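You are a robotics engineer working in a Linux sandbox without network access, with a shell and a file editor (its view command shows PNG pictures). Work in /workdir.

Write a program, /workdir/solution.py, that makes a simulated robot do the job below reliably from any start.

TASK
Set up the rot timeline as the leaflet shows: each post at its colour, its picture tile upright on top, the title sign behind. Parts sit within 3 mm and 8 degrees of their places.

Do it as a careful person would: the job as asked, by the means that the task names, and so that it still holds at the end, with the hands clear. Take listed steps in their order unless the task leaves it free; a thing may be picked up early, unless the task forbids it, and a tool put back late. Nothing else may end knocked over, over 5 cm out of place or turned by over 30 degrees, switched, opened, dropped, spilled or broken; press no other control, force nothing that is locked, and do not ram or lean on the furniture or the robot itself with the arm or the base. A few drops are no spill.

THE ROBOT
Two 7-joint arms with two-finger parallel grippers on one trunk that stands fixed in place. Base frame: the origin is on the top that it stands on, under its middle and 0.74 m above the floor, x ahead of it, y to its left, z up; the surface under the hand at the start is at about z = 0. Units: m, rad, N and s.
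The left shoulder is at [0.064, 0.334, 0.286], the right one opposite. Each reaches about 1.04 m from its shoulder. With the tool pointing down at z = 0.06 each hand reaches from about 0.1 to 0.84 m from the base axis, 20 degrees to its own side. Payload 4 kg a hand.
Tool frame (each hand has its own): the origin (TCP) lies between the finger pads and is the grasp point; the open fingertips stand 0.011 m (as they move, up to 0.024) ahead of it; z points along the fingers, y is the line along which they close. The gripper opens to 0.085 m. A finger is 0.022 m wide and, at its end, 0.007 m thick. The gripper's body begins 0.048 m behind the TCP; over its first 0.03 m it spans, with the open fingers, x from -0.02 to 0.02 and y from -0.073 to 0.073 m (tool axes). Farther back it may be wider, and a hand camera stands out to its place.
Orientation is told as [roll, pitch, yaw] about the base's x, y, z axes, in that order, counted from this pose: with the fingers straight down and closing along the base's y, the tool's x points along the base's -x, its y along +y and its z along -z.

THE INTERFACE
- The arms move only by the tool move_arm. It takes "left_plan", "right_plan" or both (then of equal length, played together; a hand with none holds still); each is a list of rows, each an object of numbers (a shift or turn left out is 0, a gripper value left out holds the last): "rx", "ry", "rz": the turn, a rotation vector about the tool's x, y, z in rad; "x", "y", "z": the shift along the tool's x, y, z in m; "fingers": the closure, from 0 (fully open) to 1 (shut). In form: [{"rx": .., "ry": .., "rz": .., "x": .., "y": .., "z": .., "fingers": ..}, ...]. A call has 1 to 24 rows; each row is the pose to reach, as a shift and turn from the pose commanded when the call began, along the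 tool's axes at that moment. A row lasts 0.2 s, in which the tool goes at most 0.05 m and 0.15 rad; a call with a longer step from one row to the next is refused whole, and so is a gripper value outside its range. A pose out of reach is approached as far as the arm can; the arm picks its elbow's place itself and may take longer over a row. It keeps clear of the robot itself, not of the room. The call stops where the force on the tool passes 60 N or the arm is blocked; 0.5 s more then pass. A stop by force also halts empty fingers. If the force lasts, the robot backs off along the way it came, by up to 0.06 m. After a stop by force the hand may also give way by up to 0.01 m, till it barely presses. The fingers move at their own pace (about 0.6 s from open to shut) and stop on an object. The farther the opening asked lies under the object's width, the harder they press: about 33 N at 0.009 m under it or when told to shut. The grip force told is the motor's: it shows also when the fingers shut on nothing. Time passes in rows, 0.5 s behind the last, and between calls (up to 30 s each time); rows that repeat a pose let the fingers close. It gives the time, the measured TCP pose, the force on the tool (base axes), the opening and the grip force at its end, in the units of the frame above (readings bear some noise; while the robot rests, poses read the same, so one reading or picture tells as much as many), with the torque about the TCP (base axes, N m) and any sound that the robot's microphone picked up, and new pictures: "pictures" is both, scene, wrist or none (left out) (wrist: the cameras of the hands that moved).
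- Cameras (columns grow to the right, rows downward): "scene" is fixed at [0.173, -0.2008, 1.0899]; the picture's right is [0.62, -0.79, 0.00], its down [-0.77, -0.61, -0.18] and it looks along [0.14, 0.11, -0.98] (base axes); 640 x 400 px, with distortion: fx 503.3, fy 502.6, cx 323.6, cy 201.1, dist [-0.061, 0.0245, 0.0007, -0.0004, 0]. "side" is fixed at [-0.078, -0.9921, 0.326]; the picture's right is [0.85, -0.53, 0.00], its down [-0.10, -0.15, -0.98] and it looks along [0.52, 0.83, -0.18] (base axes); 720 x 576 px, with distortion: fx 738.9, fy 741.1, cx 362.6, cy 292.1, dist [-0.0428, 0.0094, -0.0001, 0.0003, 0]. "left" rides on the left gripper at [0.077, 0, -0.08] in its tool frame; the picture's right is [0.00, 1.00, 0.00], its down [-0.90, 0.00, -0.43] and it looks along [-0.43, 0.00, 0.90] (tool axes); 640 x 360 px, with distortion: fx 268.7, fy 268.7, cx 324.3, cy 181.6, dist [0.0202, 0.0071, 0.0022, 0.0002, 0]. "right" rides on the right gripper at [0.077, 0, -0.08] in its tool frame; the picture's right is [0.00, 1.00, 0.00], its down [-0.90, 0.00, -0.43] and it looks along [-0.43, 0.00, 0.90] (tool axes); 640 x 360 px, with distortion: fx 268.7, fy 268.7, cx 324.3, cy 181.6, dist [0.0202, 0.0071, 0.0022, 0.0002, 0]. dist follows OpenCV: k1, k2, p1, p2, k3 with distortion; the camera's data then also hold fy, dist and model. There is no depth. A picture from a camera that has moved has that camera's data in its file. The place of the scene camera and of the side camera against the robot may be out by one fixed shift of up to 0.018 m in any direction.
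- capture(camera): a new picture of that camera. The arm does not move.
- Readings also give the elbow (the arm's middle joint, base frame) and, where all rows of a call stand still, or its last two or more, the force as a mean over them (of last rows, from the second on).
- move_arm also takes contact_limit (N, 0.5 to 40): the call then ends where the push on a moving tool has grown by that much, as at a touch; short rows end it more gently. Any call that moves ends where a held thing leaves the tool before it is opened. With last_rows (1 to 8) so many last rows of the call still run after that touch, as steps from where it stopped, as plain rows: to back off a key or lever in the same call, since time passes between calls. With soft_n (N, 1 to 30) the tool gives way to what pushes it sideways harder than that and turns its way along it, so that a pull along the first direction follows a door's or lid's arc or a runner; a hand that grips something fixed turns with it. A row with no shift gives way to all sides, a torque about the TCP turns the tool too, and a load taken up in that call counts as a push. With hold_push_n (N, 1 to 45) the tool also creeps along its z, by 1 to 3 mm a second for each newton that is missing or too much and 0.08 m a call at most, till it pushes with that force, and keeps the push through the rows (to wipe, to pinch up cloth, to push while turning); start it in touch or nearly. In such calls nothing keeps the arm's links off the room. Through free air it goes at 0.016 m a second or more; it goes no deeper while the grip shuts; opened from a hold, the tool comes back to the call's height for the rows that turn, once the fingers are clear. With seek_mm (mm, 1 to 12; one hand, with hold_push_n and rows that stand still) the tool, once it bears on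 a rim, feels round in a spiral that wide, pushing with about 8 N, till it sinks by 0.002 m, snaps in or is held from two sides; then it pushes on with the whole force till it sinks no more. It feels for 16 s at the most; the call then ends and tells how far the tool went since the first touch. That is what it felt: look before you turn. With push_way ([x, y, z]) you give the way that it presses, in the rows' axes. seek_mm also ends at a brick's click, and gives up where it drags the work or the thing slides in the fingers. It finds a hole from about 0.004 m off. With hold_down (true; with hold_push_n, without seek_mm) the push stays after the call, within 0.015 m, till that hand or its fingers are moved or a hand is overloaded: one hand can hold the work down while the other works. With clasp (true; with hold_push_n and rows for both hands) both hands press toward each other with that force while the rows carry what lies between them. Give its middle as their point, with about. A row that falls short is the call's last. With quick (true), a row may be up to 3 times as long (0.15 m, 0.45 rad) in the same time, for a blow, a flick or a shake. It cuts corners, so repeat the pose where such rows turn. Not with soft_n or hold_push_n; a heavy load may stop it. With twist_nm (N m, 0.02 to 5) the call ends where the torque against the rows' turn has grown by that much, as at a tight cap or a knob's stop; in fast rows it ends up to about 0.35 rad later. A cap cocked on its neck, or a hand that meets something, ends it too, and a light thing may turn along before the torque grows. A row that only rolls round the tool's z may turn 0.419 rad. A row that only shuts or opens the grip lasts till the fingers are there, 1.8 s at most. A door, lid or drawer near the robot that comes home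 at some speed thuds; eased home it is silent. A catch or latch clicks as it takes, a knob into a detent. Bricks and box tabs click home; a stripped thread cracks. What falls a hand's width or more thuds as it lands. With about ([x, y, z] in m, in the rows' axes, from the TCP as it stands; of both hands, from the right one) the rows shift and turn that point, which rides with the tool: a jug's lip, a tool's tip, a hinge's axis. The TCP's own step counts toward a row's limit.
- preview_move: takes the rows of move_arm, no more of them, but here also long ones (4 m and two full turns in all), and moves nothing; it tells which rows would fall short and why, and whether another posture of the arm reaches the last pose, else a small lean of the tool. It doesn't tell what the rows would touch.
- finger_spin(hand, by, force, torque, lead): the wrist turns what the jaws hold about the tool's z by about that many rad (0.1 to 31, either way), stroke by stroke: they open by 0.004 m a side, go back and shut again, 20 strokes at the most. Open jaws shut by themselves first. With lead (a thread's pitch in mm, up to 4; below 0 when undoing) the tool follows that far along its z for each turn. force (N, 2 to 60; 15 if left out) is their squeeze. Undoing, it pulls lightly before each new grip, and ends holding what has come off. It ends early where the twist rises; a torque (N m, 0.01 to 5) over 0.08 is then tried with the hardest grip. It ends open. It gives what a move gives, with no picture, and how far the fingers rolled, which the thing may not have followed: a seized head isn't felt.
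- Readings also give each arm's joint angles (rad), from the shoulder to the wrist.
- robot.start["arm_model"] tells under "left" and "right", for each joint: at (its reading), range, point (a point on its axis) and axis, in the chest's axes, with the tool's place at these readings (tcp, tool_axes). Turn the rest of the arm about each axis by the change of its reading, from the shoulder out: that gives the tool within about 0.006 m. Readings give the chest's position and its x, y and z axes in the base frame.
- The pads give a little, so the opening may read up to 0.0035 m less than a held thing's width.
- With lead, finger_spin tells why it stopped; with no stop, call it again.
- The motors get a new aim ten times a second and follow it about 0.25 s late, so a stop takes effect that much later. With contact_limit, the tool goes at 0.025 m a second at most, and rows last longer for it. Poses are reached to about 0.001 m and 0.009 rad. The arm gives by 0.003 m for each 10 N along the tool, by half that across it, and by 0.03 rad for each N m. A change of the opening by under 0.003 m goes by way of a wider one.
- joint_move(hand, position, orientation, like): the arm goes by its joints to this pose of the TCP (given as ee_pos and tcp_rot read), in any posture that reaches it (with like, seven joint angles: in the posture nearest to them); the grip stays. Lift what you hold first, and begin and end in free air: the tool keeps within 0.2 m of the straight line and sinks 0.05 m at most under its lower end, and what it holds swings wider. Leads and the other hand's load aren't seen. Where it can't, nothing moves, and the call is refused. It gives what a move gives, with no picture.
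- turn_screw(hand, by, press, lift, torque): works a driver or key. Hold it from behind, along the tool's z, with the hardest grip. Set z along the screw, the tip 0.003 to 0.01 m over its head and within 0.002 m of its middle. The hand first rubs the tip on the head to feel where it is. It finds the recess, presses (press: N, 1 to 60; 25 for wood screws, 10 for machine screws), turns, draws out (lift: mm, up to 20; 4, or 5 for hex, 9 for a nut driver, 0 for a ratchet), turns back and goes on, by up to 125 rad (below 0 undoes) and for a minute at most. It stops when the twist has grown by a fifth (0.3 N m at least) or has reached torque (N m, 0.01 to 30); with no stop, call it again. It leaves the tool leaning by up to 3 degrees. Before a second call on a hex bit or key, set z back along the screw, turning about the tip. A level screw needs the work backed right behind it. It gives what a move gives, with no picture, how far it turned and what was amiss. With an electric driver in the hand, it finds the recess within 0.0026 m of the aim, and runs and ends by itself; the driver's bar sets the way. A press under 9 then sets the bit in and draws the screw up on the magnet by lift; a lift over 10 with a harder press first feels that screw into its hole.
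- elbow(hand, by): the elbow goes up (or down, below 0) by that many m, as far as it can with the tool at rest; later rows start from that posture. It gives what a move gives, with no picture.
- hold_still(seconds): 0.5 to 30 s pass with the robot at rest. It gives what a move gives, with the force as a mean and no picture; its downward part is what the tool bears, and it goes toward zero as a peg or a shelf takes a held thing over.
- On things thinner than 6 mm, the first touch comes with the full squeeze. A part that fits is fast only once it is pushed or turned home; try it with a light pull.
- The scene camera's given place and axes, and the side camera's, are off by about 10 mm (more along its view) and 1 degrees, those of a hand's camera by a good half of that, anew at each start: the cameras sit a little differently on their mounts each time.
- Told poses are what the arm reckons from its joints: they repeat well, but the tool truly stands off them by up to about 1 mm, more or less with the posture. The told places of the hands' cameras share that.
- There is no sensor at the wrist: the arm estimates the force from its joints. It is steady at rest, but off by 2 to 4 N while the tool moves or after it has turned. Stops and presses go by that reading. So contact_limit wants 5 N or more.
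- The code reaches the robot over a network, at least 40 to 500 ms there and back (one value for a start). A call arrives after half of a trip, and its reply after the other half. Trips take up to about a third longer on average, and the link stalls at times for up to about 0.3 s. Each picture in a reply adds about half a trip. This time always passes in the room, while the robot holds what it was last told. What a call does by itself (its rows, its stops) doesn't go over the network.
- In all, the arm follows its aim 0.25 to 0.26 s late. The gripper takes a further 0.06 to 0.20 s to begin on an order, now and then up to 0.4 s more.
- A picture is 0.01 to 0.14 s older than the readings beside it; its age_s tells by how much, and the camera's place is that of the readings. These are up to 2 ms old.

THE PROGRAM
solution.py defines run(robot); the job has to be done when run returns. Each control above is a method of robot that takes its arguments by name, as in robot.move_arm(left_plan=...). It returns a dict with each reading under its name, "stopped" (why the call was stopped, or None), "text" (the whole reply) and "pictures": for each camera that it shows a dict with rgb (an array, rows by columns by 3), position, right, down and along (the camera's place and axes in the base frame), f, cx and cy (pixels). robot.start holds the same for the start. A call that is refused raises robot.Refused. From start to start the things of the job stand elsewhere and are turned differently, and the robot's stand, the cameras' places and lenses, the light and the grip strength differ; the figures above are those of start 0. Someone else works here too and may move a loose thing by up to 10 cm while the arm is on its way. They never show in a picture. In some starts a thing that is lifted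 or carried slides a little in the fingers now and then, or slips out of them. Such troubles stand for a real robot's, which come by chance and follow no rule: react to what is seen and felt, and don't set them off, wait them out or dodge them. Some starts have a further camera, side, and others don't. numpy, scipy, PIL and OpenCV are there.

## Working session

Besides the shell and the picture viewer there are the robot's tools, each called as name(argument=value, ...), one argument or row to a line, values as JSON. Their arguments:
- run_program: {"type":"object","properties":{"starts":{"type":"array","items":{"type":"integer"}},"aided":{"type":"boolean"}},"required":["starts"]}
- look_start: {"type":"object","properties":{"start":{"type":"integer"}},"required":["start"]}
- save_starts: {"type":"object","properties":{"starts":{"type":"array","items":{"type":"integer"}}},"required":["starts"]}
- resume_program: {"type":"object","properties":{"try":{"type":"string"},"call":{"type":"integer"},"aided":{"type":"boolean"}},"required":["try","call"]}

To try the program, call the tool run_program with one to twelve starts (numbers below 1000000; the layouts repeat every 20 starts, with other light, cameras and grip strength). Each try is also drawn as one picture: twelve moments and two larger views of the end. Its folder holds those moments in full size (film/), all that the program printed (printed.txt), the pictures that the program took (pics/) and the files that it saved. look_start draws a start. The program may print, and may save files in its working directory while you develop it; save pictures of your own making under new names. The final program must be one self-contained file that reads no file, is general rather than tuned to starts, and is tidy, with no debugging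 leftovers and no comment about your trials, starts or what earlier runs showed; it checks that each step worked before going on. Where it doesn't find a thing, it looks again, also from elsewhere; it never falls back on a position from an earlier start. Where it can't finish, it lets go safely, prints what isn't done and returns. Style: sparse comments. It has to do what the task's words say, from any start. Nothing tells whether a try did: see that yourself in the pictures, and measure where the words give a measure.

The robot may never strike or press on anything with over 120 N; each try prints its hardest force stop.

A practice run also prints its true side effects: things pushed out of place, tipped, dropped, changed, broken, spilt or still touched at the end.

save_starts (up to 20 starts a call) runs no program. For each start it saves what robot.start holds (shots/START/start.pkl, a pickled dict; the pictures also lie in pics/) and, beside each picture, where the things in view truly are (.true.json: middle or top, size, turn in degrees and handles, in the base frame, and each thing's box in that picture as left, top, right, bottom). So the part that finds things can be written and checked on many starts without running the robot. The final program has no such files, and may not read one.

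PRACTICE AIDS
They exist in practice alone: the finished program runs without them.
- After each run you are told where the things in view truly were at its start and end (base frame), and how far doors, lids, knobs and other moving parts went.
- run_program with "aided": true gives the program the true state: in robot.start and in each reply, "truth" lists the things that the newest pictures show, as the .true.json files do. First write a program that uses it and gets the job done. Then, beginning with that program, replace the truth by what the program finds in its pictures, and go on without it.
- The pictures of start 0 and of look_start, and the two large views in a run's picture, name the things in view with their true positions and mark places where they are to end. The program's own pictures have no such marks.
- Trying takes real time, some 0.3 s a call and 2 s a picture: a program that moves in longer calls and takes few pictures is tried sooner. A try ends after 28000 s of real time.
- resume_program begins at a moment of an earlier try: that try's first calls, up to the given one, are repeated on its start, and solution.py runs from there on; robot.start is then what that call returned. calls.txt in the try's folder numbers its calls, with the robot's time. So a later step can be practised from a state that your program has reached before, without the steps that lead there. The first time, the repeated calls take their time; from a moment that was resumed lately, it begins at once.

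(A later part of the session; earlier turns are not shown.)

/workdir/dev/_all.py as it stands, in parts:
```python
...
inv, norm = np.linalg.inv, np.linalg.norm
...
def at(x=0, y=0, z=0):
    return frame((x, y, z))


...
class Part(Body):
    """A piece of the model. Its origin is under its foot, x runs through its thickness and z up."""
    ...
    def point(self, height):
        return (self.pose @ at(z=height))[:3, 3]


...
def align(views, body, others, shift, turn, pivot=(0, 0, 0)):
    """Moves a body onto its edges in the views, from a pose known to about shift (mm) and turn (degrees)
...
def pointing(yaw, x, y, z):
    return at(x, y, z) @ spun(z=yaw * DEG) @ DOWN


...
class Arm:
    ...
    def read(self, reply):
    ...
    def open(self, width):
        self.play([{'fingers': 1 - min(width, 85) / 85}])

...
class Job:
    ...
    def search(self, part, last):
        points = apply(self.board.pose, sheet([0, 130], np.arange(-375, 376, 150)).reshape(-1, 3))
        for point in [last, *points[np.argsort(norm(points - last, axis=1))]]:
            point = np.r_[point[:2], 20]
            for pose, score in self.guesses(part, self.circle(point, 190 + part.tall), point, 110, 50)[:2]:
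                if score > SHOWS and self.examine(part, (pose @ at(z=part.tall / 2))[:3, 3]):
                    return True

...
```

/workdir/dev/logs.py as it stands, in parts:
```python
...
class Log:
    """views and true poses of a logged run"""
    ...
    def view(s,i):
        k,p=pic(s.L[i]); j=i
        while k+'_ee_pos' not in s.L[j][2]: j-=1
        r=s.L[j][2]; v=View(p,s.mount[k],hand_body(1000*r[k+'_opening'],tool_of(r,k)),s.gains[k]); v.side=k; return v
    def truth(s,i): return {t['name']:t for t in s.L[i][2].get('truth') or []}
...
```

```bash
cd /workdir && cat dev/fake.py; cat dev/logs.py dev/lib.py
```

```text
"""crude kinematic stand-in for logic tests"""
from lib import *
CAM=axes([0,1,0],[-.9022,0,-.4313],[-.4313,0,.9022],[77,0,-80])
WOOD=(215,175,115)
def holed(x,y,lx,ly,lo,hi,hx,hy,hw,hl,d):
    a,b=np.array(block(x,y,lx,ly,lo,hi)); c,e=np.array(block(hx,hy,hw,hl,hi-d,hi))
    return [[a,[b[0],b[1],c[2]]],[a,[c[0],b[1],hi]],[[e[0],a[1],lo],b],[a,[b[0],c[1],hi]],[[a[0],e[1],lo],b]]
class Refused(Exception): pass
class Fake:
    Refused=Refused
    def __init__(s,seed,drop=None,out=sys.stdout,yaw=0):
        s.g=g=np.random.default_rng(seed); s.out=out; s.n=0; s.t=0; s.truth={}; s.drop=drop or {}; s.hits=[]
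        s.K=K=at(g.choice([240,290]),g.choice([-110,-60,-10,40,90]))@spun(z=yaw*DEG)
        s.parts=[Part('post',i) for i in range(6)]+[Part('tile',i) for i in range(6)]+[Part('sign')]
        for p,site in zip(s.parts,[POST_SITES[k] for k in(1,0,2,3,5,4)]+[TILE_SITES[k] for k in(4,0,5,1,3,2)]+[SIGN_SITE]):
            p.pose=K@at(*site); p.solid=Body(holed(0,0,14,48,p.tall-16,p.tall,0,0,4,41,10)+[block(0,0,14,14,0,p.tall-16)] if p.kind=='post' else p.boxes)
        s.board=Body(TABLE+BOARD,K); s.base=Body(BASE,K); s.leaf=Body(LEAFLET[:1],K)
        b=[]
        for y in STATIONS: b+=holed(-10,y,66,56,8,30,0,y,15,15,14)
        s.solid=Body(b+holed(33,0,20,350,8,30,33,105,4,121,14)+TABLE+BOARD[:1]+[block(x,y,120,180,0,11) for x,y in((85,295),(85,-295))],K); s.racks=Body(BOARD[1:],K)
        s.T={'left':pointing(0,375,-22,280),'right':pointing(0,205,-637,331)}; s.w={'left':85,'right':85}; s.held={'left':None,'right':None}; s.run={'left':0,'right':0}
        s.mount={k:frame(g.normal(size=3)*[3,3,6],g.normal(size=3)*.5*DEG) for k in s.T}; s.start=s.reply()
    def reply(s,stopped=None):
        s.n+=1; s.t+=1; r={'stopped':stopped,'text':'','time_s':s.t}
        for k,T in s.T.items(): r.update({k+'_ee_pos':(T[:3,3]/1000).round(4),k+'_tcp_rot':Rotation.from_matrix((T@DOWN)[:3,:3]).as_euler('xyz').round(3),k+'_opening':s.w[k]/1000,k+'_joint angles':[0]*7,k+'_force':[0,0,0],k+'_elbow':[.06,.33 if k=='left' else -.33,.7]})
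        return r
    def elbow(s,**k): return s.reply()
    def hold_still(s,**k): return s.reply()
    def joint_move(s,hand,position,orientation,like): s.T[hand]=frame(1000*np.array(position),Rotation.from_euler('xyz',orientation).as_rotvec())@DOWN; return s.reply()
    def touch(s,k,T):
        o='left' if k=='right' else 'right'; h=s.held[k]; H=hand_body(s.w[k]); ob=[]
        for p in s.parts:
            p.solid.pose=p.pose; p.solid.name=p.name
            if not(h and p is h[0]) and norm(p.pose[:3,3]-T[:3,3])<330: ob.append(p.solid)
        oh=hand_body(s.w[o],s.T[o]); oh.name='other hand'
        for b in ob+[s.solid,s.racks,oh]:
            if H.gap(b,T)[0]<-.05: return 'hand/'+getattr(b,'name','ground')
        if h:
            for b in ob+[s.solid]:
                if h[0].solid.gap(b,T@h[1])[0]<-.3: return 'part/'+getattr(b,'name','ground')
    def fall(s,p,wild=0):
        c=p.point(p.tall/2); up=p.pose[:3,2]
        if not wild and up[2]>.99 and p.solid.gap(s.solid,at(z=-3)@p.pose)[0]<0 or not wild and any(up[2]>.99 and p.solid.gap(q.solid,at(z=-3)@p.pose)[0]<0 for q in s.parts[:6] if q is not p): return
        for _ in range(500):
            yaw=s.g.uniform(-np.pi,np.pi) if wild else np.arctan2(up[1],up[0]); u=s.g.random()
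            P=at(*(c[:2]+s.g.normal(size=2)*(35 if wild else 3+_/5)),60)@spun(z=yaw)@spun(y=0 if wild and p.kind=='post' and u<.15 else np.pi/2)@at(z=-p.tall/2)
            if wild and s.g.random()<.5: P=P@spun(z=np.pi)
            pts=apply(P,p.points); h=np.maximum(s.board.height(pts[:,:2]),s.base.height(pts[:,:2]))
            if np.mean(h==h.max())<.65: continue
            P[2,3]+=h.max()-pts[:,2].min()+.2
            if all(p.gap(q,P)[0]>0 for q in s.parts if q is not p) and p.gap(s.leaf,P)[0]>0: p.pose=P; print('FAKE fell',p.name,(inv(s.K)@P@at(z=p.tall/2))[:3,3],P[:3,2],file=s.out); return
    def fingers(s,k,w):
        T=s.T[k]; h=s.held[k]
        if h:
            if w>s.w[k]+1:
                s.held[k]=None; s.w[k]=w
                if not any(x and x[0] is h[0] for x in s.held.values()): s.fall(h[0])
            return
        if w<s.w[k]:
            for p in s.parts:
                G=inv(T)@p.pose; tip=fingertips(14); P=apply(G,np.vstack([sheet(np.arange(a[0],b[0]+.1,(b[0]-a[0])/2),np.linspace(a[1],b[1],20)).reshape(-1,3)+[0,0,z] for a,b in p.boxes for z in np.linspace(a[2],b[2],25)]))
                P=P[(abs(P[:,0])<11)&(P[:,2]<fingertips(min(s.w[k],40 if p.kind=='tile' and abs(G[1,0])<.5 else 14)))&(P[:,2]>-14)&(abs(P[:,1])<s.w[k]/2+.1)]
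                if len(P)>3 and np.ptp(P[:,1])>w:
                    j=abs(G[1,:3]).argmax(); R=frame(turn=Rotation.align_vectors([[0,np.sign(G[1,j]),0]],[G[:3,j]])[0].as_rotvec()); c=P.mean(0)
                    P=apply(at(*c)@R@at(*-c),P); G=at(y=-(P[:,1].max()+P[:,1].min())/2)@at(*c)@R@at(*-c)@G
                    s.held[k]=(p,G); p.pose=T@G; s.w[k]=np.ptp(P[:,1]); s.run[k]=0; return
        s.w[k]=w
    def move_arm(s,left_plan=None,right_plan=None,contact_limit=None):
        k='left' if left_plan else 'right'; rows=left_plan or right_plan; T0=s.T[k]; last=np.eye(4); assert len(rows)<=24
        for r in rows:
            D=frame([1000*r.get(a,0) for a in'xyz'],[r.get(a,0) for a in('rx','ry','rz')]); d=inv(last)@D; last=D
            assert norm(d[:3,3])<=50 and norm(turn_of(d))<=.15,d
            if 'fingers' in r: s.fingers(k,85*(1-r['fingers']))
            n=int(norm(d[:3,3])/(.4 if contact_limit else 12))+1
            for _ in range(n):
                T=s.T[k]@frame(d[:3,3]/n,turn_of(d)/n) if _<n-1 else T0@D; hit=norm(d-np.eye(4))>1e-6 and s.touch(k,T)
                if hit and T[2,3]<s.T[k][2,3]+1e-3 or hit and 'ground' not in hit:
                    if not contact_limit or 'hand/' in hit and 'ground' not in hit: s.hits.append((s.n,hit)); print('FAKE HIT',hit,file=s.out)
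                    return s.reply('force')
                s.run[k]+=norm((T-s.T[k])[:3,3]); s.T[k]=T; h=s.held[k]
                if h:
                    h[0].pose=T@h[1]
                    if s.drop.get(h[0].name) and s.run[k]>s.drop[h[0].name][0]:
                        s.drop[h[0].name].pop(0); s.held[k]=None; s.w[k]=0; s.fall(h[0],1); return s.reply('the held thing left the tool')
        return s.reply()
    def paint(s,b,i,P,ax):
        c=np.zeros(P.shape,np.float32); x,y,z=P.T; ins=lambda m:(abs(x-(m[0][0]+m[1][0])/2)<(m[1][0]-m[0][0])/2)&(abs(y-(m[0][1]+m[1][1])/2)<(m[1][1]-m[0][1])/2)&(ax==2)
        if b is s.board: c[:]=(150,152,150) if i==0 else WOOD; c*=(1+.04*np.sin(x/4))[:,None]
        elif b is s.leaf: c[:]=(220,215,205)
        elif b is s.base:
            c[:]=BROWN
            for m,ink in zip([block(-28,0,27,336,0,0)]+BASE_MARKS,[(225,215,200)]+[(55,30,12)]*6+list(PAINTS)+[(55,30,12)]): c[ins(m)]=ink
        elif not isinstance(b,Part): c[:]=20
        elif b.kind=='post': c[:]=PAINTS[b.index]; c[ins(block(0,0,4,41,0,0))&(z>b.tall-1)]*=.35
        else:
            c[:]=(215,210,195); f=ax==0; y=y*np.sign(x)
            if b.kind=='sign': c[f]=(120,180,190); c[f&(z<42)]=(50,130,40); c[f&(z>88)&(z<130)&(abs(y)<55)]=(225,220,215)
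            else: c[f]=PAINTS[b.index]; c[f&(abs(y)<16.5)&(abs(z-20)<16.5)]=(225,220,220); c[f&(abs(y-1)<(31-z)/2.5)&(z>11)]=(90,150,160)
        return c
    def capture(s,camera):
        s.n+=1
        if camera=='scene': told=axes([.62,-.79,0],[-.77,-.61,-.18],[.14,.11,-.98],[173,-201,1090]); T=told@frame([5,-8,6],[.01,0,.01]); f,W,H=503,640,400
        else: told=s.T[camera]@CAM; T=told@s.mount[camera]; f,W,H=268.7,640,360
        u,v=np.meshgrid(np.arange(2*W)/2-.25,np.arange(2*H)/2-.25); D=np.float32(np.dstack([(u-W/2)/f,(v-H/2)/f,0*u+1])); im=np.full(D.shape,120,np.float32); Z=np.full(u.shape,1e9,np.float32)
        hands=[Body(hand_body(s.w[k]).boxes[[0,1,2,4,5,6] if k==camera else slice(None)],s.T[k]) for k in s.T]
        for b in [s.board,s.base,s.leaf]+s.parts+hands:
            M=inv(b.pose)@T
            for i,(box,c) in enumerate(zip(b.boxes,b.corners())):
                q=apply(inv(M),c)
                if q[:,2].max()<1: continue
                if q[:,2].min()<1: sl=np.s_[:,:]
                else:
                    p=2*(q[:,:2]/q[:,2:]*f+[W/2,H/2]); a=np.clip(p.min(0)-2,0,[2*W,2*H]).astype(int); e=np.clip(p.max(0)+3,0,[2*W,2*H]).astype(int); sl=np.s_[a[1]:e[1],a[0]:e[0]]
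                if q[:,2].min()<1 and b in hands or not D[sl].size: continue
                d=np.moveaxis(D[sl]@np.float32(M[:3,:3].T)+np.float32(1e-7),-1,0); t0=np.float32(box[0]-M[:3,3])[:,None,None]/d; t1=np.float32(box[1]-M[:3,3])[:,None,None]/d; lo=np.minimum(t0,t1); t=lo.max(0); ok=(t<np.maximum(t0,t1).min(0))&(t>0)&(t<Z[sl])
                if not ok.any(): continue
                ax=lo[:,ok].argmax(0); P=M[:3,3]+(d[:,ok]*t[ok]).T; shade=.62+.38*abs(b.pose[2,:3])+.08*abs(b.pose[0,:3])
                im[sl][ok]=s.paint(b,i,P,ax)*shade[ax][:,None]; Z[sl][ok]=t[ok]
        im=cv2.GaussianBlur(cv2.resize(im,(W,H),interpolation=cv2.INTER_AREA),(0,0),.7)+s.g.normal(0,2.5,(H,W,3))
        s.last=np.uint8(im.clip(0,255)); s.truth={(['apple core','carton','shirt','tin can','bottle','cracked cup'][p.index]+' tile' if p.kind=='tile' else p.name):{'centre':p.point(p.tall/2)/1000} for p in s.parts}
        return {'pictures':{camera:dict(rgb=s.last,position=told[:3,3]/1000,right=told[:3,0],down=told[:3,1],along=told[:3,2],f=f,cx=W/2,cy=H/2)}}
    def score(s):
        bad=[]
        for p in s.parts:
            t=s.K@(at(0,STATIONS[p.index],16) if p.kind=='post' else at(33,105,16) if p.kind=='sign' else at(0,STATIONS[p.index],54+14*p.index))
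            if norm((p.pose-t)[:3,3])>3 or p.pose[2,2]<.99: bad.append(p.name)
        return bad
def play(seed,drop=None,only=None,yaw=0):
    G={}; exec(compile(lib_src+open('/workdir/dev/harness.py').read(),'/workdir/dev/_all.py','exec'),G)
    F=Fake(seed,drop,open(f'/tmp/fake{seed}.txt','w'),yaw)
    if only:
        def experiment(robot):
            job=G['Job'](robot); job.begin()
            for p in job.parts:
                if p.name in only: print(p.name,job.set_up(p))
        G['experiment']=experiment
    G['run'](F); print('seed',seed,F.K[:2,3],'bad',[b for b in F.score() if not only or b in only],'hits',F.hits); return F
import lib; lib_src=lib._src
if __name__=='__main__':
    F=play(int(sys.argv[1]),*map(eval,sys.argv[2:])); save([F.last],1)
from lib import *
def load(run):
    out=[]
    with open(f'/workdir/runs/{run}/log.pkl','rb') as f:
        while True:
            try: out.append(pickle.load(f))
            except Exception: break
    return out
def pic(rec):
    (k,p),=[(k,p) for k,p in rec[2]['pictures'].items()][:1]
    return k,{**p,'rgb':cv2.imdecode(p['rgb'],1)}
import re
TIL=['apple core','carton','shirt','tin can','bottle','cracked cup']
def tname(p): return TIL[p.index]+' tile' if p.kind=='tile' else p.name
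class Log:
    """views and true poses of a logged run"""
    def __init__(s,run):
        s.L=load(run); s.txt=open(f'/workdir/runs/{run}/debug.txt').read(); s.mount={}; s.base={}; s.gains={}
        for m in re.finditer(r'\[(\d+) \d+\] mount \[(.*?)\] \[(.*?)\] base \[(.*?)\] (\S+)',s.txt):
            i=int(m[1]); k,p=pic(s.L[i]); f=lambda t:np.array(t.split(),float)
            s.mount[k]=frame(f(m[2]),f(m[3])*DEG); s.base[k]=at(*f(m[4]))@spun(z=float(m[5])*DEG); s.gains[k]=balance(View(p,s.mount[k]),s.base[k])
    def view(s,i):
        k,p=pic(s.L[i]); j=i
        while k+'_ee_pos' not in s.L[j][2]: j-=1
        r=s.L[j][2]; v=View(p,s.mount[k],hand_body(1000*r[k+'_opening'],tool_of(r,k)),s.gains[k]); v.side=k; return v
    def truth(s,i): return {t['name']:t for t in s.L[i][2].get('truth') or []}
    def caps(s): return [i for i,r in enumerate(s.L) if r[0]=='capture' and r[1]['camera']!='scene']
import glob,pickle,sys,os
_src=''.join(open(f).read() for f in sorted(glob.glob('/workdir/src/*.py')))
open('/workdir/dev/_all.py','w').write(_src)
exec(compile(_src,'/workdir/dev/_all.py','exec'))
np.set_printoptions(precision=2,suppress=True,linewidth=160)
def tool_of(r,side):
    T=frame(1000*np.array(r[side+'_ee_pos']),Rotation.from_euler('xyz',r[side+'_tcp_rot']).as_rotvec())
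    return T@spun(y=np.pi)
def draw(v,bodies,others=(),s=2,all_=False):
    im=cv2.resize(np.clip(v.image,0,255).astype(np.uint8),None,fx=s,fy=s,interpolation=cv2.INTER_CUBIC)
    for b in bodies:
        if not len(b.points): P=apply(b.pose,next(outline(b.boxes,1.5))); ok=np.ones(len(P),bool)&(apply(inv(v.pose),P)[:,2]>5)
        else: P=apply(b.pose,b.points); ok=v.sees(P,[*bodies,*others])
        for u in v.project(P[ok]):
            if abs(u).max()<3000: cv2.circle(im,tuple(np.rint(((u+0.5)*s-0.5)*16).astype(int).tolist()),12,(0,255,255),-1,cv2.LINE_AA,4)
    return im
def save(ims,cols=2,out='pics/a.png'):
    ims=list(ims); h=max(i.shape[0] for i in ims); w=max(i.shape[1] for i in ims)
    ims=[np.pad(i,((0,h-i.shape[0]),(0,w-i.shape[1]),(0,0))) for i in ims]
    while len(ims)%cols: ims.append(ims[0]*0)
    cv2.imwrite('/workdir/'+out,np.vstack([np.hstack(ims[i:i+cols]) for i in range(0,len(ims),cols)])[:,:,::-1])
def ortho(v,T,ra,rb,res,ax=(0,1)):
    A,B=np.meshgrid(np.arange(*ra,res),np.arange(*rb,res)); P=np.zeros(A.shape+(3,)); P[...,ax[0]]=A; P[...,ax[1]]=B
    return v.sample(v.project(apply(T,P)))
```

```bash
cd /workdir && awk -F'[][ ]' '$2>=370 && $2<=475' runs/013_start16/debug.txt | cut -c1-190 | head -150
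```

```text
[370 552]       go r [213.6  56.5 242. ] err [-0.9  0.6  0.1] [ 2. -3.  1.]  q [ 0.8  0.4 -0.6  1.7  0.2  1.1  0.2] w 14.9
[371 552]    align title sign q 0.79 [ 0.47 -0.33 -0.3 ] [-0.36 -2.38  0.07] true d=[ 0.54 -0.16 -0.16] yaw -90.0 tilt 2
[371 552]    rate [0.57]
[371 552] sight -> True
[371 552] RESULT twice [-1.6  -0.07 66.98] 2 seen [-2.14  0.09 67.14] -2.4
[371 552] == pick title sign 
[371 552] grip right place [269.73  96.44 125.62] [ 0.04 -0.01 -1.  ] (3, 19)
[372 554]       open r 19 -> 18.7
[373 555]       go r [267.   96.9 242. ] err [ 0.6  0.5 -0.3] [-1.  5. -4.]  q [ 0.8  0.5 -0.5  1.5  0.3  1.2  0.2] w 18.7
[374 556]       go r [267.   96.9 190.6] err [-0.4  0.   0.1] [ 2. -3.  5.]  q [ 0.8  0.5 -0.5  1.6  0.3  1.1  0.2] w 18.7
[375 560]       go r [269.6  96.5 128.6] err [-0.5 -1.  -0.2] [ 2. -3. -4.]  q [ 0.9  0.6 -0.4  1.7  0.4  0.9  0.1] w 18.7
[376 561]       go r [269.7  96.4 125.6] err [ 0.7  0.4 -0. ] [-3.  4. -4.]  q [ 0.8  0.6 -0.4  1.7  0.4  0.9  0.1] w 18.7
[377 562]       open r 0 -> 2.9
[378 563]       go r [270.3  96.9 149.6] err [-0.3 -0.2  0.2] [ 0.  1. -0.]  q [ 0.8  0.6 -0.5  1.6  0.4  1.   0.1] w 2.9
[378 563] == insert right title sign
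[379 564]       go r [270.   96.7 155. ] err [0.2 0.  0. ] [ 0.  0. -0.]  q [ 0.8  0.6 -0.5  1.6  0.4  1.   0.1] w 2.9
[380 565]       go r [297.6  96.6 155. ] err [-7.6  0.5 -0.8] [-6. 37.  8.]  q [ 0.8  0.6 -0.5  1.6  0.3  1.   0.3] w 5.3
[381 566]       go r [297.6  96.6 155. ] err [-1.  -0.  -0.9] [-6. 11.  1.]  q [ 0.8  0.6 -0.5  1.6  0.3  1.   0.2] w 6.7
[382 566]    align title sign q 0.51 [-0.79 -1.69  0.67] [0.01 0.5  0.  ] true d=[ -8.87   0.82 -24.34] yaw -90.0 tilt 11
[382 566]    align base q 0.57 [ 1.14 -0.33 -0.  ] [0.   0.   0.06] 
[383 568]       go r [274.5  98.2 154.3] err [ 2.6 -0.9  0.8] [ -1. -17.   1.]  q [ 0.8  0.6 -0.5  1.6  0.3  1.   0.2] w 4.1
[384 568]       go r [274.5  98.2 154.3] err [ 0.8 -0.4  0.6] [ -3. -13.  -1.]  q [ 0.8  0.6 -0.5  1.6  0.3  1.   0.2] w 3.6
[385 570]       go r [274.5  98.2 147.3] err [ 2.  -0.5  1.5] [1. 2. 1.]  q [ 0.8  0.6 -0.5  1.6  0.3  1.   0.2] w 3.1
[386 571]       go r [274.5  98.2 143.3] err [ 0.9 -0.7  5.4] [-2.  7. -1.] touch q [ 0.8  0.6 -0.5  1.6  0.3  1.   0.2] w 2.9
[386 571] sunk -9.4
[387 572]       go r [275.4  97.5 168.7] err [1.  0.6 0.4] [ 2. -8.  0.]  q [ 0.8  0.6 -0.5  1.6  0.3  1.   0.2] w 2.9
[388 573]       go r [271.9  98.1 169.1] err [ 0.1 -0.5 -0.4] [ 0. -0.  0.]  q [ 0.8  0.6 -0.5  1.6  0.3  1.   0.2] w 2.9
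[389 577]       go r [272.   97.6 144.7] err [-0.3  0.1  4.1] [-0. -0.  2.] touch q [ 0.8  0.6 -0.5  1.6  0.3  1.   0.2] w 2.9
[390 578]       go r [271.7  97.7 160.8] err [-0.1 -0.5  0.4] [ 0.  0. -2.]  q [ 0.8  0.6 -0.5  1.6  0.3  1.   0.2] w 2.9
[391 579]       go r [274.5  99.  156.8] err [-0.5 -0.1 -0.1] [-7.  4.  1.]  q [ 0.8  0.6 -0.5  1.6  0.3  1.   0.2] w 2.9
[392 580]       go r [274.5  99.  152.8] err [-0.4 -0.1 -0.2] [-3. -0.  1.]  q [ 0.8  0.6 -0.5  1.6  0.3  1.   0.2] w 2.9
[393 581]       go r [274.5  99.  130.8] err [-0.1 -0.2 18.3] [-2.  2.  1.] touch q [ 0.8  0.6 -0.5  1.6  0.3  1.   0.2] w 2.9
[393 581] sunk -0.3
[394 582]       go r [274.4  98.8 161.1] err [ 0.2  0.2 -0.6] [-1. -0. -0.]  q [ 0.8  0.6 -0.5  1.6  0.3  1.   0.2] w 2.9
[395 583]       go r [274.5  97.4 156.8] err [0.2 0.8 0.5] [2. 2. 0.]  q [ 0.8  0.6 -0.5  1.6  0.3  1.   0.2] w 2.9
[396 584]       go r [274.5  97.4 152.8] err [ 0.1 -0.   0. ] [ 7.  4. -1.]  q [ 0.8  0.6 -0.5  1.6  0.3  1.   0.2] w 2.9
[397 586]       go r [274.5  97.4 130.8] err [-0.2  0.4 18.3] [ 2. -0. -1.] touch q [ 0.8  0.6 -0.5  1.6  0.3  1.   0.2] w 2.9
[397 586] sunk -0.3
[398 587]       go r [274.3  97.8 161.1] err [0.2 0.  0.3] [5. 2. 0.]  q [ 0.8  0.6 -0.5  1.6  0.3  1.   0.2] w 2.9
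[399 588]       go r [275.3  98.2 156.8] err [-0.6 -0.9  3.9] [ 9.  2. -1.] touch q [ 0.8  0.6 -0.5  1.6  0.3  1.   0.2] w 2.9
[399 588] sunk -11.9
[400 589]       go r [274.7  97.3 172.7] err [-0.1  0.   0.7] [-9. -9. -0.]  q [ 0.8  0.6 -0.5  1.6  0.3  1.   0.2] w 2.9
[401 591]       go r [273.7  98.2 156.8] err [ 0.1 -0.1  5.7] [ 0. -5. -1.] touch q [ 0.8  0.6 -0.5  1.6  0.3  1.   0.2] w 2.9
[401 591] sunk -13.7
[402 592]       go r [273.8  98.1 174.5] err [-0.1  0.2  0.4] [-1.  2. -0.]  q [ 0.8  0.6 -0.5  1.6  0.3  1.   0.2] w 2.9
[403 594]       go r [275.3  99.  156.8] err [-0.3 -0.1  6.2] [-1. -2. -1.] touch q [ 0.8  0.6 -0.5  1.6  0.3  1.   0.2] w 2.9
[403 594] sunk -14.2
[404 595]       go r [275.   98.9 175. ] err [-0.3 -0.4 -0.5] [-0.  0. -0.]  q [ 0.8  0.6 -0.5  1.6  0.3  1.1  0.2] w 2.9
[405 596]       go r [273.7  97.4 156.8] err [0.5 0.4 0.4] [ 4.  6. -1.]  q [ 0.8  0.6 -0.5  1.6  0.3  1.   0.2] w 2.9
[406 598]       go r [273.7  97.4 152.8] err [-0.4  0.1  0.2] [ 0. -0. -1.]  q [ 0.8  0.6 -0.5  1.6  0.3  1.   0.2] w 2.9
[407 600]       go r [273.7  97.4 130.8] err [-0.1 -0.  18.2] [-2. -0. -1.] touch q [ 0.8  0.6 -0.5  1.6  0.3  1.   0.2] w 2.9
[407 600] sunk -0.2
[408 600]       go r [273.6  97.4 161. ] err [-0.1  0.1  0.3] [-0.  0. -0.]  q [ 0.8  0.6 -0.5  1.6  0.3  1.   0.2] w 2.9
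[409 602]       go r [273.7  99.  156.8] err [-0.  -0.  -0.7] [-5. -0. -1.]  q [ 0.8  0.6 -0.5  1.6  0.3  1.   0.2] w 2.9
[410 602]       go r [273.7  99.  152.8] err [-0.1 -0.7  0.2] [ 0. -2. -1.]  q [ 0.8  0.6 -0.5  1.6  0.3  1.   0.2] w 2.9
[411 604]       go r [273.7  99.  130.8] err [ 0.2 -0.7 18. ] [ 0. -2. -1.] touch q [ 0.8  0.6 -0.5  1.6  0.3  1.   0.2] w 2.9
[411 604] sunk 0.0
[412 605]       go r [273.9  98.3 160.8] err [-0.2  0.9  0.1] [-5.  1. -0.]  q [ 0.8  0.6 -0.5  1.6  0.3  1.   0.2] w 2.9
[413 606]       go r [275.3  97.4 156.8] err [-0.3  0.4  0.8] [ 5.  5. -1.]  q [ 0.8  0.6 -0.5  1.6  0.3  1.   0.2] w 2.9
[414 607]       go r [275.3  97.4 152.8] err [ 0.3 -0.1 -0.5] [7. 4. 1.]  q [ 0.8  0.6 -0.5  1.6  0.3  1.   0.2] w 2.9
[415 609]       go r [275.3  97.4 130.8] err [-0.3 -0.1 18.5] [ 6.  2. -1.] touch q [ 0.8  0.6 -0.5  1.6  0.3  1.   0.2] w 2.9
[415 609] sunk -0.5
[416 610]       go r [275.   97.3 161.3] err [ 0.6 -0.2 -1.3] [1. 2. 0.]  q [ 0.8  0.6 -0.5  1.6  0.3  1.   0.2] w 2.9
[417 611]       go r [274.5  99.9 156.8] err [-0.  -0.6  1. ] [-5. -5.  4.]  q [ 0.8  0.6 -0.5  1.6  0.3  1.   0.2] w 3.1
[418 612]       go r [274.5  99.9 152.8] err [ 0.2 -0.2  0. ] [-8. -0.  1.]  q [ 0.8  0.6 -0.5  1.6  0.3  1.   0.2] w 2.9
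[419 614]       go r [274.5  99.9 130.8] err [ 0.5 -0.7 18.6] [-7.  2.  1.] touch q [ 0.8  0.6 -0.5  1.6  0.3  1.   0.2] w 2.9
[419 614] sunk -0.6
[420 615]       go r [275.   99.2 161.4] err [-0.1  0.3 -0.1] [-1. -0.  0.]  q [ 0.8  0.6 -0.5  1.6  0.3  1.   0.2] w 2.9
[421 616]       go r [274.5  96.5 156.8] err [-0.1  1.3 -0.2] [ 7. -1. -1.]  q [ 0.8  0.6 -0.5  1.6  0.3  1.   0.2] w 2.9
[422 617]       go r [274.5  96.5 152.8] err [0.2 0.6 1.1] [ 3. -0. -1.]  q [ 0.8  0.6 -0.5  1.6  0.3  1.   0.2] w 2.9
[423 619]       go r [274.5  96.5 130.8] err [ 0.3  0.2 18.3] [ 5.  6. -1.] touch q [ 0.8  0.6 -0.5  1.6  0.3  1.   0.2] w 2.9
[423 619] sunk -0.3
[424 620]       go r [274.8  96.7 161.1] err [-0.9 -0.4 -0.5] [ 4. -7. -0.]  q [ 0.8  0.6 -0.5  1.6  0.3  1.   0.2] w 2.9
[425 621]       go r [276.2  98.2 156.8] err [-0.4 -0.4  0.8] [-5.  5.  1.]  q [ 0.8  0.6 -0.5  1.6  0.3  1.   0.2] w 3.1
[426 622]       go r [276.2  98.2 152.8] err [-0.1  0.3 -0.4] [-7.  7.  1.]  q [ 0.8  0.6 -0.5  1.6  0.3  1.   0.2] w 3.1
[427 624]       go r [276.2  98.2 130.8] err [-0.1  0.2 18.5] [-3. 11.  1.] touch q [ 0.8  0.6 -0.5  1.6  0.3  1.   0.2] w 2.9
[427 624] sunk -0.5
[428 625]       go r [276.1  98.4 161.3] err [ 0.5 -0.1 -1. ] [-2. -0.  0.]  q [ 0.8  0.6 -0.5  1.6  0.3  1.   0.2] w 2.9
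[429 626]       go r [272.8  98.2 156.8] err [1.  0.3 0.9] [ -3. -10.  -1.]  q [ 0.8  0.6 -0.5  1.6  0.3  1.   0.2] w 2.9
[430 627]       go r [272.8  98.2 152.8] err [ 0.6 -0.4  0.6] [ 4. -5. -1.]  q [ 0.8  0.6 -0.5  1.6  0.3  1.   0.2] w 2.9
[431 629]       go r [272.8  98.2 130.8] err [-0.1 -0.  18. ] [ 2. -8. -1.] touch q [ 0.8  0.6 -0.5  1.6  0.3  1.   0.2] w 2.9
[431 629] sunk 0.0
[432 630]       go r [272.7  98.2 160.8] err [-0.1  0.   0.2] [-0. -0. -0.]  q [ 0.8  0.6 -0.5  1.6  0.3  1.   0.2] w 2.9
[433 631]       go r [274.5 100.8 156.8] err [ 0.2 -0.9  0. ] [-12.   4.  -1.]  q [ 0.8  0.6 -0.5  1.6  0.3  1.   0.2] w 2.9
[434 632]       go r [274.5 100.8 152.8] err [-0.  -0.7 -0.1] [-12.   2.  -1.]  q [ 0.8  0.6 -0.5  1.6  0.3  1.   0.2] w 2.9
[435 634]       go r [274.5 100.8 130.8] err [ 0.1 -0.5 19. ] [-12.   4.  -1.] touch q [ 0.8  0.6 -0.5  1.6  0.3  1.   0.2] w 2.9
[435 634] sunk -1.0
[436 634]       go r [274.6 100.3 161.8] err [-0.4 -0.4 -1.4] [ 3. -2.  0.]  q [ 0.8  0.6 -0.5  1.6  0.3  1.   0.2] w 2.9
[437 636]       go r [274.5  95.6 156.8] err [-0.2  1.9  1.3] [12. -0. -1.]  q [ 0.8  0.6 -0.5  1.6  0.3  1.   0.2] w 2.9
[438 637]       go r [274.5  95.6 152.8] err [0.3 1.  0.3] [ 9.  2. -1.]  q [ 0.8  0.6 -0.5  1.6  0.3  1.   0.2] w 2.9
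[439 639]       go r [274.5  95.6 130.8] err [ 0.6  1.3 18.3] [ 7.  7. -1.] touch q [ 0.8  0.6 -0.5  1.6  0.3  1.   0.2] w 2.9
[439 639] sunk -0.3
[440 640]       go r [275.1  96.9 161.1] err [-0.8 -0.8 -0.1] [ 6. -8. -0.]  q [ 0.8  0.6 -0.5  1.6  0.3  1.   0.2] w 2.9
[440 640] == follow_kit 
[441 640]    spot 0.38 [300.   2.]
[442 641]       go r [274.3  96.1 163.8] err [ 1.1 -0.7  0.4] [-6. -6. -0.]  q [ 0.8  0.6 -0.5  1.6  0.3  1.   0.2] w 2.9
[443 642]       go r [298.5  98.3 163.8] err [-0.9 -0.1 -0.4] [-0.  4.  6.]  q [ 0.8  0.6 -0.5  1.6  0.3  1.   0.2] w 2.9
[444 642]    align title sign q 0.75 [ 0.83  1.66 -1.79] [ 0.03 -0.4   0.02] true d=[  0.3   -0.71 -13.34] yaw -90.0 tilt 0
[444 642]    align base q 1.00 [0.35 0.77 0.07] [-0.   -0.    0.04] 
[445 644]       go r [274.   97.4 165.7] err [ 0.4  0.4 -0.1] [ 1. -5. -2.]  q [ 0.8  0.6 -0.5  1.6  0.3  1.   0.2] w 2.9
[446 645]       go r [274.   97.4 158.7] err [0.1 0.4 0.3] [ 1.  2. -2.]  q [ 0.8  0.6 -0.5  1.6  0.3  1.   0.2] w 2.9
[447 646]       go r [274.   97.4 154.7] err [0.1 0.4 0.1] [ 0.  2. -2.]  q [ 0.8  0.6 -0.5  1.6  0.3  1.   0.2] w 2.9
[448 648]       go r [274.   97.4 132.7] err [-0.  -0.2 16.5] [ 1.  2. -2.] touch q [ 0.8  0.6 -0.5  1.6  0.3  1.   0.2] w 2.9
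[448 648] sunk 1.5
[449 649]       go r [274.   97.2 169.2] err [ 0.1  0.3 -0.1] [-5.  0. -1.]  q [ 0.8  0.6 -0.5  1.6  0.3  1.   0.2] w 2.9
[450 650]       go r [269.6  97.5 169.1] err [-0.   0.5 -0.2] [-0. -0.  2.]  q [ 0.8  0.6 -0.5  1.6  0.3  1.   0.2] w 2.9
[451 652]       go r [269.6  98.  144.9] err [-0.2 -0.6 18.2] [ 4. -0. -0.] touch q [ 0.8  0.6 -0.5  1.6  0.3  1.   0.2] w 2.9
[452 653]       go r [269.4  97.4 175.1] err [ 0.  -0.1  0.5] [-0.  0.  0.]  q [ 0.8  0.6 -0.5  1.6  0.3  1.1  0.2] w 2.9
[453 654]       go r [274.   98.2 171.1] err [ 0.3  0.  -0.5] [-1.  4.  4.]  q [ 0.8  0.6 -0.5  1.6  0.3  1.   0.2] w 2.9
[454 655]       go r [274.   98.2 167.1] err [-0.6  0.6  0.2] [ 5. -3. -2.]  q [ 0.8  0.6 -0.5  1.6  0.3  1.   0.2] w 2.9
[455 659]       go r [274.   98.2 145.1] err [ 0.2 -0.8  4. ] [ 5. -1. -2.] touch q [ 0.8  0.6 -0.5  1.6  0.3  1.   0.2] w 2.9
[455 659] sunk 14.0
[456 660]       go r [274.2  97.4 152.1] err [-0.1  0.  -0.3] [-0. -2. -0.]  q [ 0.8  0.6 -0.5  1.6  0.3  1.   0.2] w 2.9
[457 663]       go r [274.1  97.4 143.8] err [-0.1  0.3  5.4] [-0. -0. -0.] touch q [ 0.8  0.6 -0.5  1.6  0.3  1.   0.2] w 2.9
[458 664]       open r 6.2 -> 6.5
[460 667]       open r 15 -> 15.1
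[461 669]       go r [273.7  97.6 214.1] err [0.4 0.3 0.1] [-0. -0. -0.]  q [ 0.8  0.5 -0.5  1.5  0.3  1.1  0.2] w 15.1
[462 672] == sight title sign 
[463 673]       go r [274.1  97.9 242.1] err [-0.3  0.5  0. ] [-0. -0. -0.]  q [ 0.8  0.5 -0.5  1.5  0.3  1.2  0.2] w 15.1
[464 674]       go r [333.9  57.3 242.1] err [-0.  -0.1 -0.1] [-4.  3.  2.]  q [ 0.6  0.5 -0.5  1.5  0.2  1.2  0.4] w 15.1
[466 676]       go r [213.9  57.3 242.1] err [-0.1 -0.  -0.5] [-5. -2. -0.]  q [ 0.8  0.4 -0.5  1.7  0.2  1.2  0.2] w 15.1
[467 676]    align title sign q 0.91 [ 0.17 -0.46 -0.49] [-0.16  1.1   0.15] true d=[ 0.7  -0.63 -0.08] yaw -90.0 tilt 1
[467 676]    rate [0.6]
[467 676] sight -> True
[467 676] RESULT unload [ 2.05 -0.87 66.91] 1 seen [ 1.35 -0.24 67.  ] 1.1
[467 676] == pick title sign 
[467 676] grip right place [276.09  96.77 125.57] [-0.02 -0.   -1.  ] (3, 19)
[468 678]       open r 19 -> 19.2
[469 680]       go r [277.3  97.  241.7] err [ 0.5 -0.1 -0.2] [ 2.  6. -2.]  q [ 0.8  0.5 -0.5  1.4  0.2  1.2  0.3] w 19.2
[470 681]       go r [277.3  97.  190.6] err [-0.2  0.4  0.2] [-2. -7. -0.]  q [ 0.8  0.6 -0.5  1.5  0.3  1.1  0.2] w 19.2
[471 685]       go r [276.1  96.8 128.6] err [ 0.1 -0.8 -0.2] [ 5.  0. -0.]  q [ 0.8  0.6 -0.5  1.6  0.3  0.9  0.2] w 19.2
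[472 686]       go r [276.1  96.8 125.6] err [ 0.5  0.4 -0.1] [-9. -0. -0.]  q [ 0.8  0.7 -0.5  1.6  0.3  0.9  0.2] w 19.2
[473 687]       open r 0 -> 2.9
[474 688]       go r [276.5  97.4 149.7] err [-0.2  0.   0.6] [-0. -0.  0.]  q [ 0.8  0.6 -0.5  1.6  0.3  1.   0.2] w 2.9
[474 688] == insert right title sign
[475 689]       go r [276.3  97.4 155.2] err [-0.4 -0.3  0.3] [-0. -0.  0.]  q [ 0.8  0.6 -0.5  1.6  0.3  1.   0.2] w 2.9
```

```bash
cd /workdir/dev && cat t6.py | head -30; cat > t12.py <<'EOF'
from logs import *
import sys
res={}
for run in sys.argv[1:]:
    G=Log(run); lines=G.txt.splitlines()
    for k,l in enumerate(lines):
        if 'align title sign' in l and 'align base' in lines[k+1]:
            i=int(l[1:].split()[0]); v=G.view(i); t=G.truth(i).get('title sign')
            if not t: continue
            tool=v.hand.pose; c=1000*np.array(t['centre'])
            best=None
            for g in (pointing(90,0,0,109),pointing(270,0,0,109)):
                P=tool@inv(g); best=P
            out=[]
            for name,sig,starts in (('s4',4,[0]),('s10',10,[0]),('multi',4,[0,12,24])):
                fits=[]
                for d in starts:
                    s=Part('sign'); s.pose=best@at(z=-d)
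                    q=align([v],s,[],(0.5,1.5,sig),(0.25,0.3,0.2),(0,0,125)); fits.append((q,c-s.point(67.5)))
                q,e=max(fits,key=lambda f:f[0]); out.append(f'{name} q{q:.2f} {e.round(1)}'); res.setdefault(name,[]).append(e)
            print(run,i,'slide',(c-(best@at(z=67.5))[:3,3]).round(1),*out,sep=' | ')
for k,e in res.items(): print(k,np.median(np.abs(e),0),np.percentile(np.abs(e),90,axis=0))
EOF
python3 t12.py 013_start16 012_start13 012_start15 012_start17 012_start18 012_start19 013_start17 2>&1 | cut -c1-200
```

```text
from logs import *
import time
class R: pass
def world(L,i,side):
    r=R(); r.start=L.L[0][2]; J=Job(r); J.place_kit(L.base[side]); J.leaflet.pose=L.base[side]; T={}
    for j in L.caps():
        if j<=i: T.update(L.truth(j))
    for p in J.parts:
        t=T.get(tname(p))
        if t and t['tilt']<10: p.pose=at(*(np.array(t['centre'])*1000))@spun(z=(t['yaw']+90)*DEG)@at(z=-p.tall/2)
    return J,T
def err(p,pose,t): return (pose@at(z=p.tall/2))[:3,3]-np.array(t['centre'])*1000
if __name__=='__main__':
  for run in sys.argv[1:]:
    L=Log(run)
    for m in re.finditer(r'\[(\d+) \d+\] TROUBLE the (\w+) (\w+) (was dropped|slipped)',L.txt):
        i=int(m[1]); c=[j for j in L.caps() if j>i][:7]
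        if len(c)<7: continue
        V=[L.view(j) for j in c]; J,T=world(L,c[-1],V[0].side); p=next(q for q in J.parts if q.name==m[2]+' '+m[3]); t=T[tname(p)]; p.lost=True
        t0=time.time(); g=J.guesses(p,V[:3],np.array(t['centre'])*1000+[10,-30,0],130,40)
        print(run,p.name,'far',[(round(float(s),2),round(norm(err(p,P,t)))) for P,s in g[:4]],round(time.time()-t0))
        g=J.guesses(p,V[3:],np.array(t['centre'])*1000+[3,3,0],15+p.tall/3,20); out=[]
        for p.pose,s in g[:5]:
            align(V[3:],p,J.around(p),2,4,(0,0,p.tall/2)); q=align(V[3:],p,J.around(p),1,2,(0,0,p.tall/2)); out.append((round(float(s),2),round(float(q),2),round(float(norm(err(p,p.pose,t))),1)))
        print('     near',out)
013_start16 | 66 | slide | [ 0.1 -0.7  0.1] | s4 q0.82 [ 0.8 -0.6  0.1] | s10 q0.82 [ 0.8 -0.6  0.2] | multi q0.82 [ 0.8 -0.6  0.1]
013_start16 | 90 | slide | [ 0.7 -1.5 -0.6] | s4 q0.75 [ 0.7 -0.9  0.2] | s10 q0.75 [ 0.7 -0.8  0.4] | multi q0.75 [ 0.7 -0.9  0.2]
013_start16 | 123 | slide | [ 0.2 -0.7 -1.4] | s4 q0.91 [ 0.4 -0.8 -2.9] | s10 q0.92 [ 0.4 -0.9 -3.3] | multi q0.92 [ 0.4 -0.8 -2.9]
013_start16 | 176 | slide | [-0.4 -0.4  0.1] | s4 q0.84 [ 0.2 -0.7 -2.7] | s10 q0.84 [ 0.2 -0.9 -3.7] | multi q0.84 [ 0.2 -0.7 -2.7]
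013_start16 | 202 | slide | [-0.2 -0.8 -0.6] | s4 q0.82 [ 0.3 -0.6 -1.3] | s10 q0.83 [ 0.2 -0.7 -1.5] | multi q0.82 [ 0.3 -0.6 -1.3]
013_start16 | 226 | slide | [ 0.2 -0.3 -0.5] | s4 q0.90 [ 0.6 -1.2 -2. ] | s10 q0.90 [ 0.6 -1.3 -2.4] | multi q0.90 [ 0.6 -1.2 -2. ]
013_start16 | 252 | slide | [ 0.4 -1.3 -2. ] | s4 q0.90 [ 1.  -1.  -1.5] | s10 q0.90 [ 1.  -1.  -1.4] | multi q0.90 [ 1.  -1.  -1.5]
013_start16 | 278 | slide | [-0.2  0.1 -1.4] | s4 q0.94 [ 0.5 -0.8 -4.5] | s10 q0.96 [ 0.4 -1.  -5.5] | multi q0.94 [ 0.5 -0.8 -4.5]
013_start16 | 305 | slide | [ 0.2 -0.6 -1.2] | s4 q0.82 [ 0.9 -0.8 -0.5] | s10 q0.82 [ 0.9 -0.8 -0.3] | multi q0.82 [ 0.9 -0.8 -0.5]
013_start16 | 329 | slide | [ 0.4 -0.3 -1.6] | s4 q0.89 [ 0.4 -0.9 -3. ] | s10 q0.89 [ 0.4 -0.9 -3.3] | multi q0.89 [ 0.4 -0.9 -3. ]
013_start16 | 355 | slide | [ 0.1 -0.8 -0.7] | s4 q0.92 [ 0.8 -1.4 -2.5] | s10 q0.92 [ 0.8 -1.5 -3.1] | multi q0.92 [ 0.8 -1.4 -2.5]
013_start16 | 382 | slide | [-10.1  -1.2 -23.6] | s4 q0.50 [ -8.9   0.8 -24.9] | s10 q0.51 [ -8.7  -1.  -17.1] | multi q0.52 [ -8.9   1.  -24.4]
013_start16 | 444 | slide | [  0.2  -1.1 -23.9] | s4 q0.65 [  0.3  -1.6 -23.2] | s10 q0.85 [ 0.2 -0.8 -5.5] | multi q0.84 [ 0.2 -0.2 -1.4]
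013_start16 | 477 | slide | [ 0.1 -1.2 -0. ] | s4 q0.87 [ 0.7 -1.4 -3.6] | s10 q0.89 [ 0.6 -1.6 -4.5] | multi q0.87 [ 0.7 -1.4 -3.6]
013_start16 | 501 | slide | [ 0.  -0.8 -1. ] | s4 q0.91 [ 0.6 -0.8 -2.4] | s10 q0.91 [ 0.7 -0.8 -2.5] | multi q0.91 [ 0.6 -0.8 -2.4]
013_start16 | 527 | slide | [-0.6 -0.8 -0.4] | s4 q0.88 [ 0.2 -0.5 -1. ] | s10 q0.88 [ 0.2 -0.6 -1.1] | multi q0.88 [ 0.2 -0.5 -1. ]
013_start16 | 553 | slide | [ 0.2 -1.  -0.2] | s4 q0.97 [ 0.2 -1.  -0.6] | s10 q0.97 [ 0.2 -1.  -0.7] | multi q0.97 [ 0.2 -1.  -0.6]
012_start13 | 578 | slide | [0.6 0.8 0.2] | s4 q0.85 [ 0.5  1.  -0.1] | s10 q0.84 [ 0.5  1.  -0.1] | multi q0.85 [ 0.5  1.  -0.1]
012_start13 | 581 | slide | [0.6 0.8 0.2] | s4 q0.84 [0.1 0.8 0.3] | s10 q0.84 [0.1 0.8 0.3] | multi q0.84 [0.1 0.8 0.3]
012_start15 | 395 | slide | [ 0.3  0.9 -0.5] | s4 q0.75 [-0.   1.7  2. ] | s10 q0.79 [-0.1  2.   5.6] | multi q0.78 [-0.1  2.3  9.3]
012_start17 | 400 | slide | [-1.   1.4 -1.3] | s4 q0.85 [-0.7  0.8 -3. ] | s10 q0.84 [-0.7  0.7 -3.6] | multi q0.88 [-1.1  2.1  1.9]
012_start17 | 439 | slide | [-0.9  0.2 -0.9] | s4 q0.91 [-1.1  0.7  0.6] | s10 q0.90 [-1.1  0.7  0.7] | multi q0.92 [-1.2  1.1  2.5]
012_start18 | 587 | slide | [ 0.4 -0.2 -0.6] | s4 q0.94 [0.4 0.2 0. ] | s10 q0.94 [0.4 0.3 0.1] | multi q0.94 [0.4 0.2 0. ]
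012_start19 | 407 | slide | [ 0.  -0.1 -0.6] | s4 q0.87 [-0.4 -0.4 -0.9] | s10 q0.87 [-0.4 -0.5 -0.9] | multi q0.87 [-0.4 -0.4 -0.8]
013_start17 | 65 | slide | [-1.2 -0.2  0.1] | s4 q0.66 [-1.3 -0.3 -0.1] | s10 q0.66 [-1.3 -0.3 -0.1] | multi q0.74 [-1.4  0.3  2.8]
013_start17 | 89 | slide | [-0.7 -0.7 -1.2] | s4 q0.83 [-0.8 -0.1 -1.4] | s10 q0.85 [-0.8 -0.1 -1.4] | multi q0.95 [-1.1  0.8  2.4]
013_start17 | 115 | slide | [-0.1  0.1 -0.8] | s4 q0.82 [-0.5 -0.6 -3.6] | s10 q0.82 [-0.5 -0.8 -4.1] | multi q0.82 [-0.5 -0.6 -3.6]
013_start17 | 141 | slide | [-0.3  0.3 -0.3] | s4 q0.84 [-0.9  0.2 -1.1] | s10 q0.86 [-0.9  0.1 -1.3] | multi q0.92 [-1.1  1.   2.6]
013_start17 | 174 | slide | [-1.3  1.  -1.4] | s4 q0.83 [-1.3  0.2 -1. ] | s10 q0.90 [-1.5  0.6  0.6] | multi q0.93 [-1.6  1.   2.7]
013_start17 | 198 | slide | [ 0.1 -0.5 -0.1] | s4 q0.80 [-0.4 -0.8 -2.9] | s10 q0.80 [-0.4 -0.9 -3.4] | multi q0.80 [-0.4 -0.8 -2.9]
013_start17 | 226 | slide | [-0.5  0.3 -0. ] | s4 q0.95 [-1.2  1.1  2.6] | s10 q0.93 [-1.2  1.2  2.9] | multi q0.95 [-1.2  1.5  4.4]
013_start17 | 252 | slide | [-1. -0. -0.] | s4 q0.82 [-1.3 -0.2 -0.5] | s10 q0.83 [-1.4 -0.2 -0.4] | multi q0.95 [-1.6  0.6  2.9]
013_start17 | 278 | slide | [-1.3  0.3 -0.8] | s4 q0.86 [-1.3 -0.  -1. ] | s10 q0.86 [-1.3 -0.1 -1.1] | multi q0.93 [-1.6  0.8  2.8]
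013_start17 | 302 | slide | [-1.5  0.1 -0.5] | s4 q0.95 [-1.7  0.4  0.7] | s10 q0.95 [-1.7  0.5  0.9] | multi q0.96 [-1.8  0.8  2.5]
013_start17 | 339 | slide | [-1.  -0.1 -0.3] | s4 q0.88 [-1.3 -0.2 -1.5] | s10 q0.86 [-1.3 -0.2 -1.8] | multi q0.93 [-1.6  0.7  2.5]
013_start17 | 365 | slide | [-1.2  1.4  0.2] | s4 q0.95 [-1.5  0.9  1.5] | s10 q0.94 [-1.5  0.9  1.7] | multi q0.97 [-1.6  1.3  3.5]
013_start17 | 391 | slide | [-0.9  0.4 -0.8] | s4 q0.93 [-0.9  0.8  1.6] | s10 q0.94 [-0.9  0.9  2.1] | multi q0.93 [-1.   1.2  3.4]
013_start17 | 415 | slide | [-0.6  0.6 -1.5] | s4 q0.92 [-0.9  0.7  2.2] | s10 q0.92 [-0.9  0.8  2.8] | multi q0.94 [-0.9  1.1  4.3]
013_start17 | 441 | slide | [-1.  -0.  -0.4] | s4 q0.93 [-1.5  0.5  1.7] | s10 q0.93 [-1.5  0.6  2. ] | multi q0.93 [-1.6  0.9  3.5]
013_start17 | 467 | slide | [-1.4  0.1 -1.7] | s4 q0.86 [-1.6 -0.7 -3.2] | s10 q0.86 [-1.6 -0.8 -3.5] | multi q0.93 [-1.9  0.5  1.5]
s4 [0.74 0.8  1.5 ] [1.49 1.2  3.61]
s10 [0.74 0.81 1.76] [1.5  1.2  4.56]
multi [0.8  0.84 2.53] [1.59 1.39 4.28]
```

```bash
cd /workdir && python3 - <<'EOF'
import re,glob,numpy as np
np.set_printoptions(precision=1,suppress=True,linewidth=200)
for kind in('post','tile'):
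    E=[];S=[]
    for f in sorted(glob.glob('runs/01[12]_*/debug.txt')):
        L=open(f).read().splitlines()
        for k,l in enumerate(L[:-1]):
            m=re.search(r'align \w+ %s q (\S+) .*true d=\[(.*?)\]'%kind,l)
            if m and L[k+1].split()[0]==l.split()[0] and 'align' in L[k+1] and (('base' in L[k+1]) if kind=='post' else ('post' in L[k+1])):
                E.append(np.array(m[2].split(),float))
                s=next((x for x in L[k:k+14] if 'sunk' in x),None)
                if s: S.append(float(s.split()[-1]))
    E=np.array(E); print(kind,len(E),'z err sorted',np.sort(E[:,2])[[0,1,2,3,4,-5,-4,-3,-2,-1]],'\n sunk',np.sort(S))
EOF
```

```text
post 81 z err sorted [-1.6 -1.4 -1.4 -1.2 -1.2 -0.1 -0.1 -0.  -0.   0.1] 
 sunk [ 0.2  1.1  1.4  1.4  1.5  7.3  9.7 12.5 12.6 12.6 12.6 12.6 12.7 12.8 12.8 12.8 12.8 12.8 12.8 12.9 12.9 12.9 12.9 12.9 12.9 12.9 12.9 13.  13.  13.  13.  13.  13.1 13.1 13.1 13.1 13.1 13.1 13.1
 13.1 13.1 13.2 13.2 13.2 13.2 13.2 13.2 13.2 13.2 13.2 13.2 13.2 13.2 13.3 13.3 13.3 13.3 13.3 13.4 13.4 13.4 13.5 13.5 13.5 13.5 13.6 13.6 13.6 13.6 13.6 13.6 13.6 13.7 13.7 13.7 13.7 13.8 13.8
 13.8 13.9 14. ]
tile 74 z err sorted [-3.7 -1.6 -1.1 -1.1 -1.1  0.9  1.   1.   1.4  1.4] 
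 sunk [ 8.4  9.6  9.9 10.2 10.2 10.2 10.3 10.4 10.4 10.4 10.4 10.5 10.5 10.5 10.5 10.5 10.6 10.6 10.6 10.7 10.7 10.7 10.7 10.9 10.9 10.9 10.9 10.9 11.  11.  11.  11.  11.  11.2 11.2 11.2 11.2 11.3 11.4
 11.4 11.4 11.4 11.5 11.6 12.1 12.2]
```

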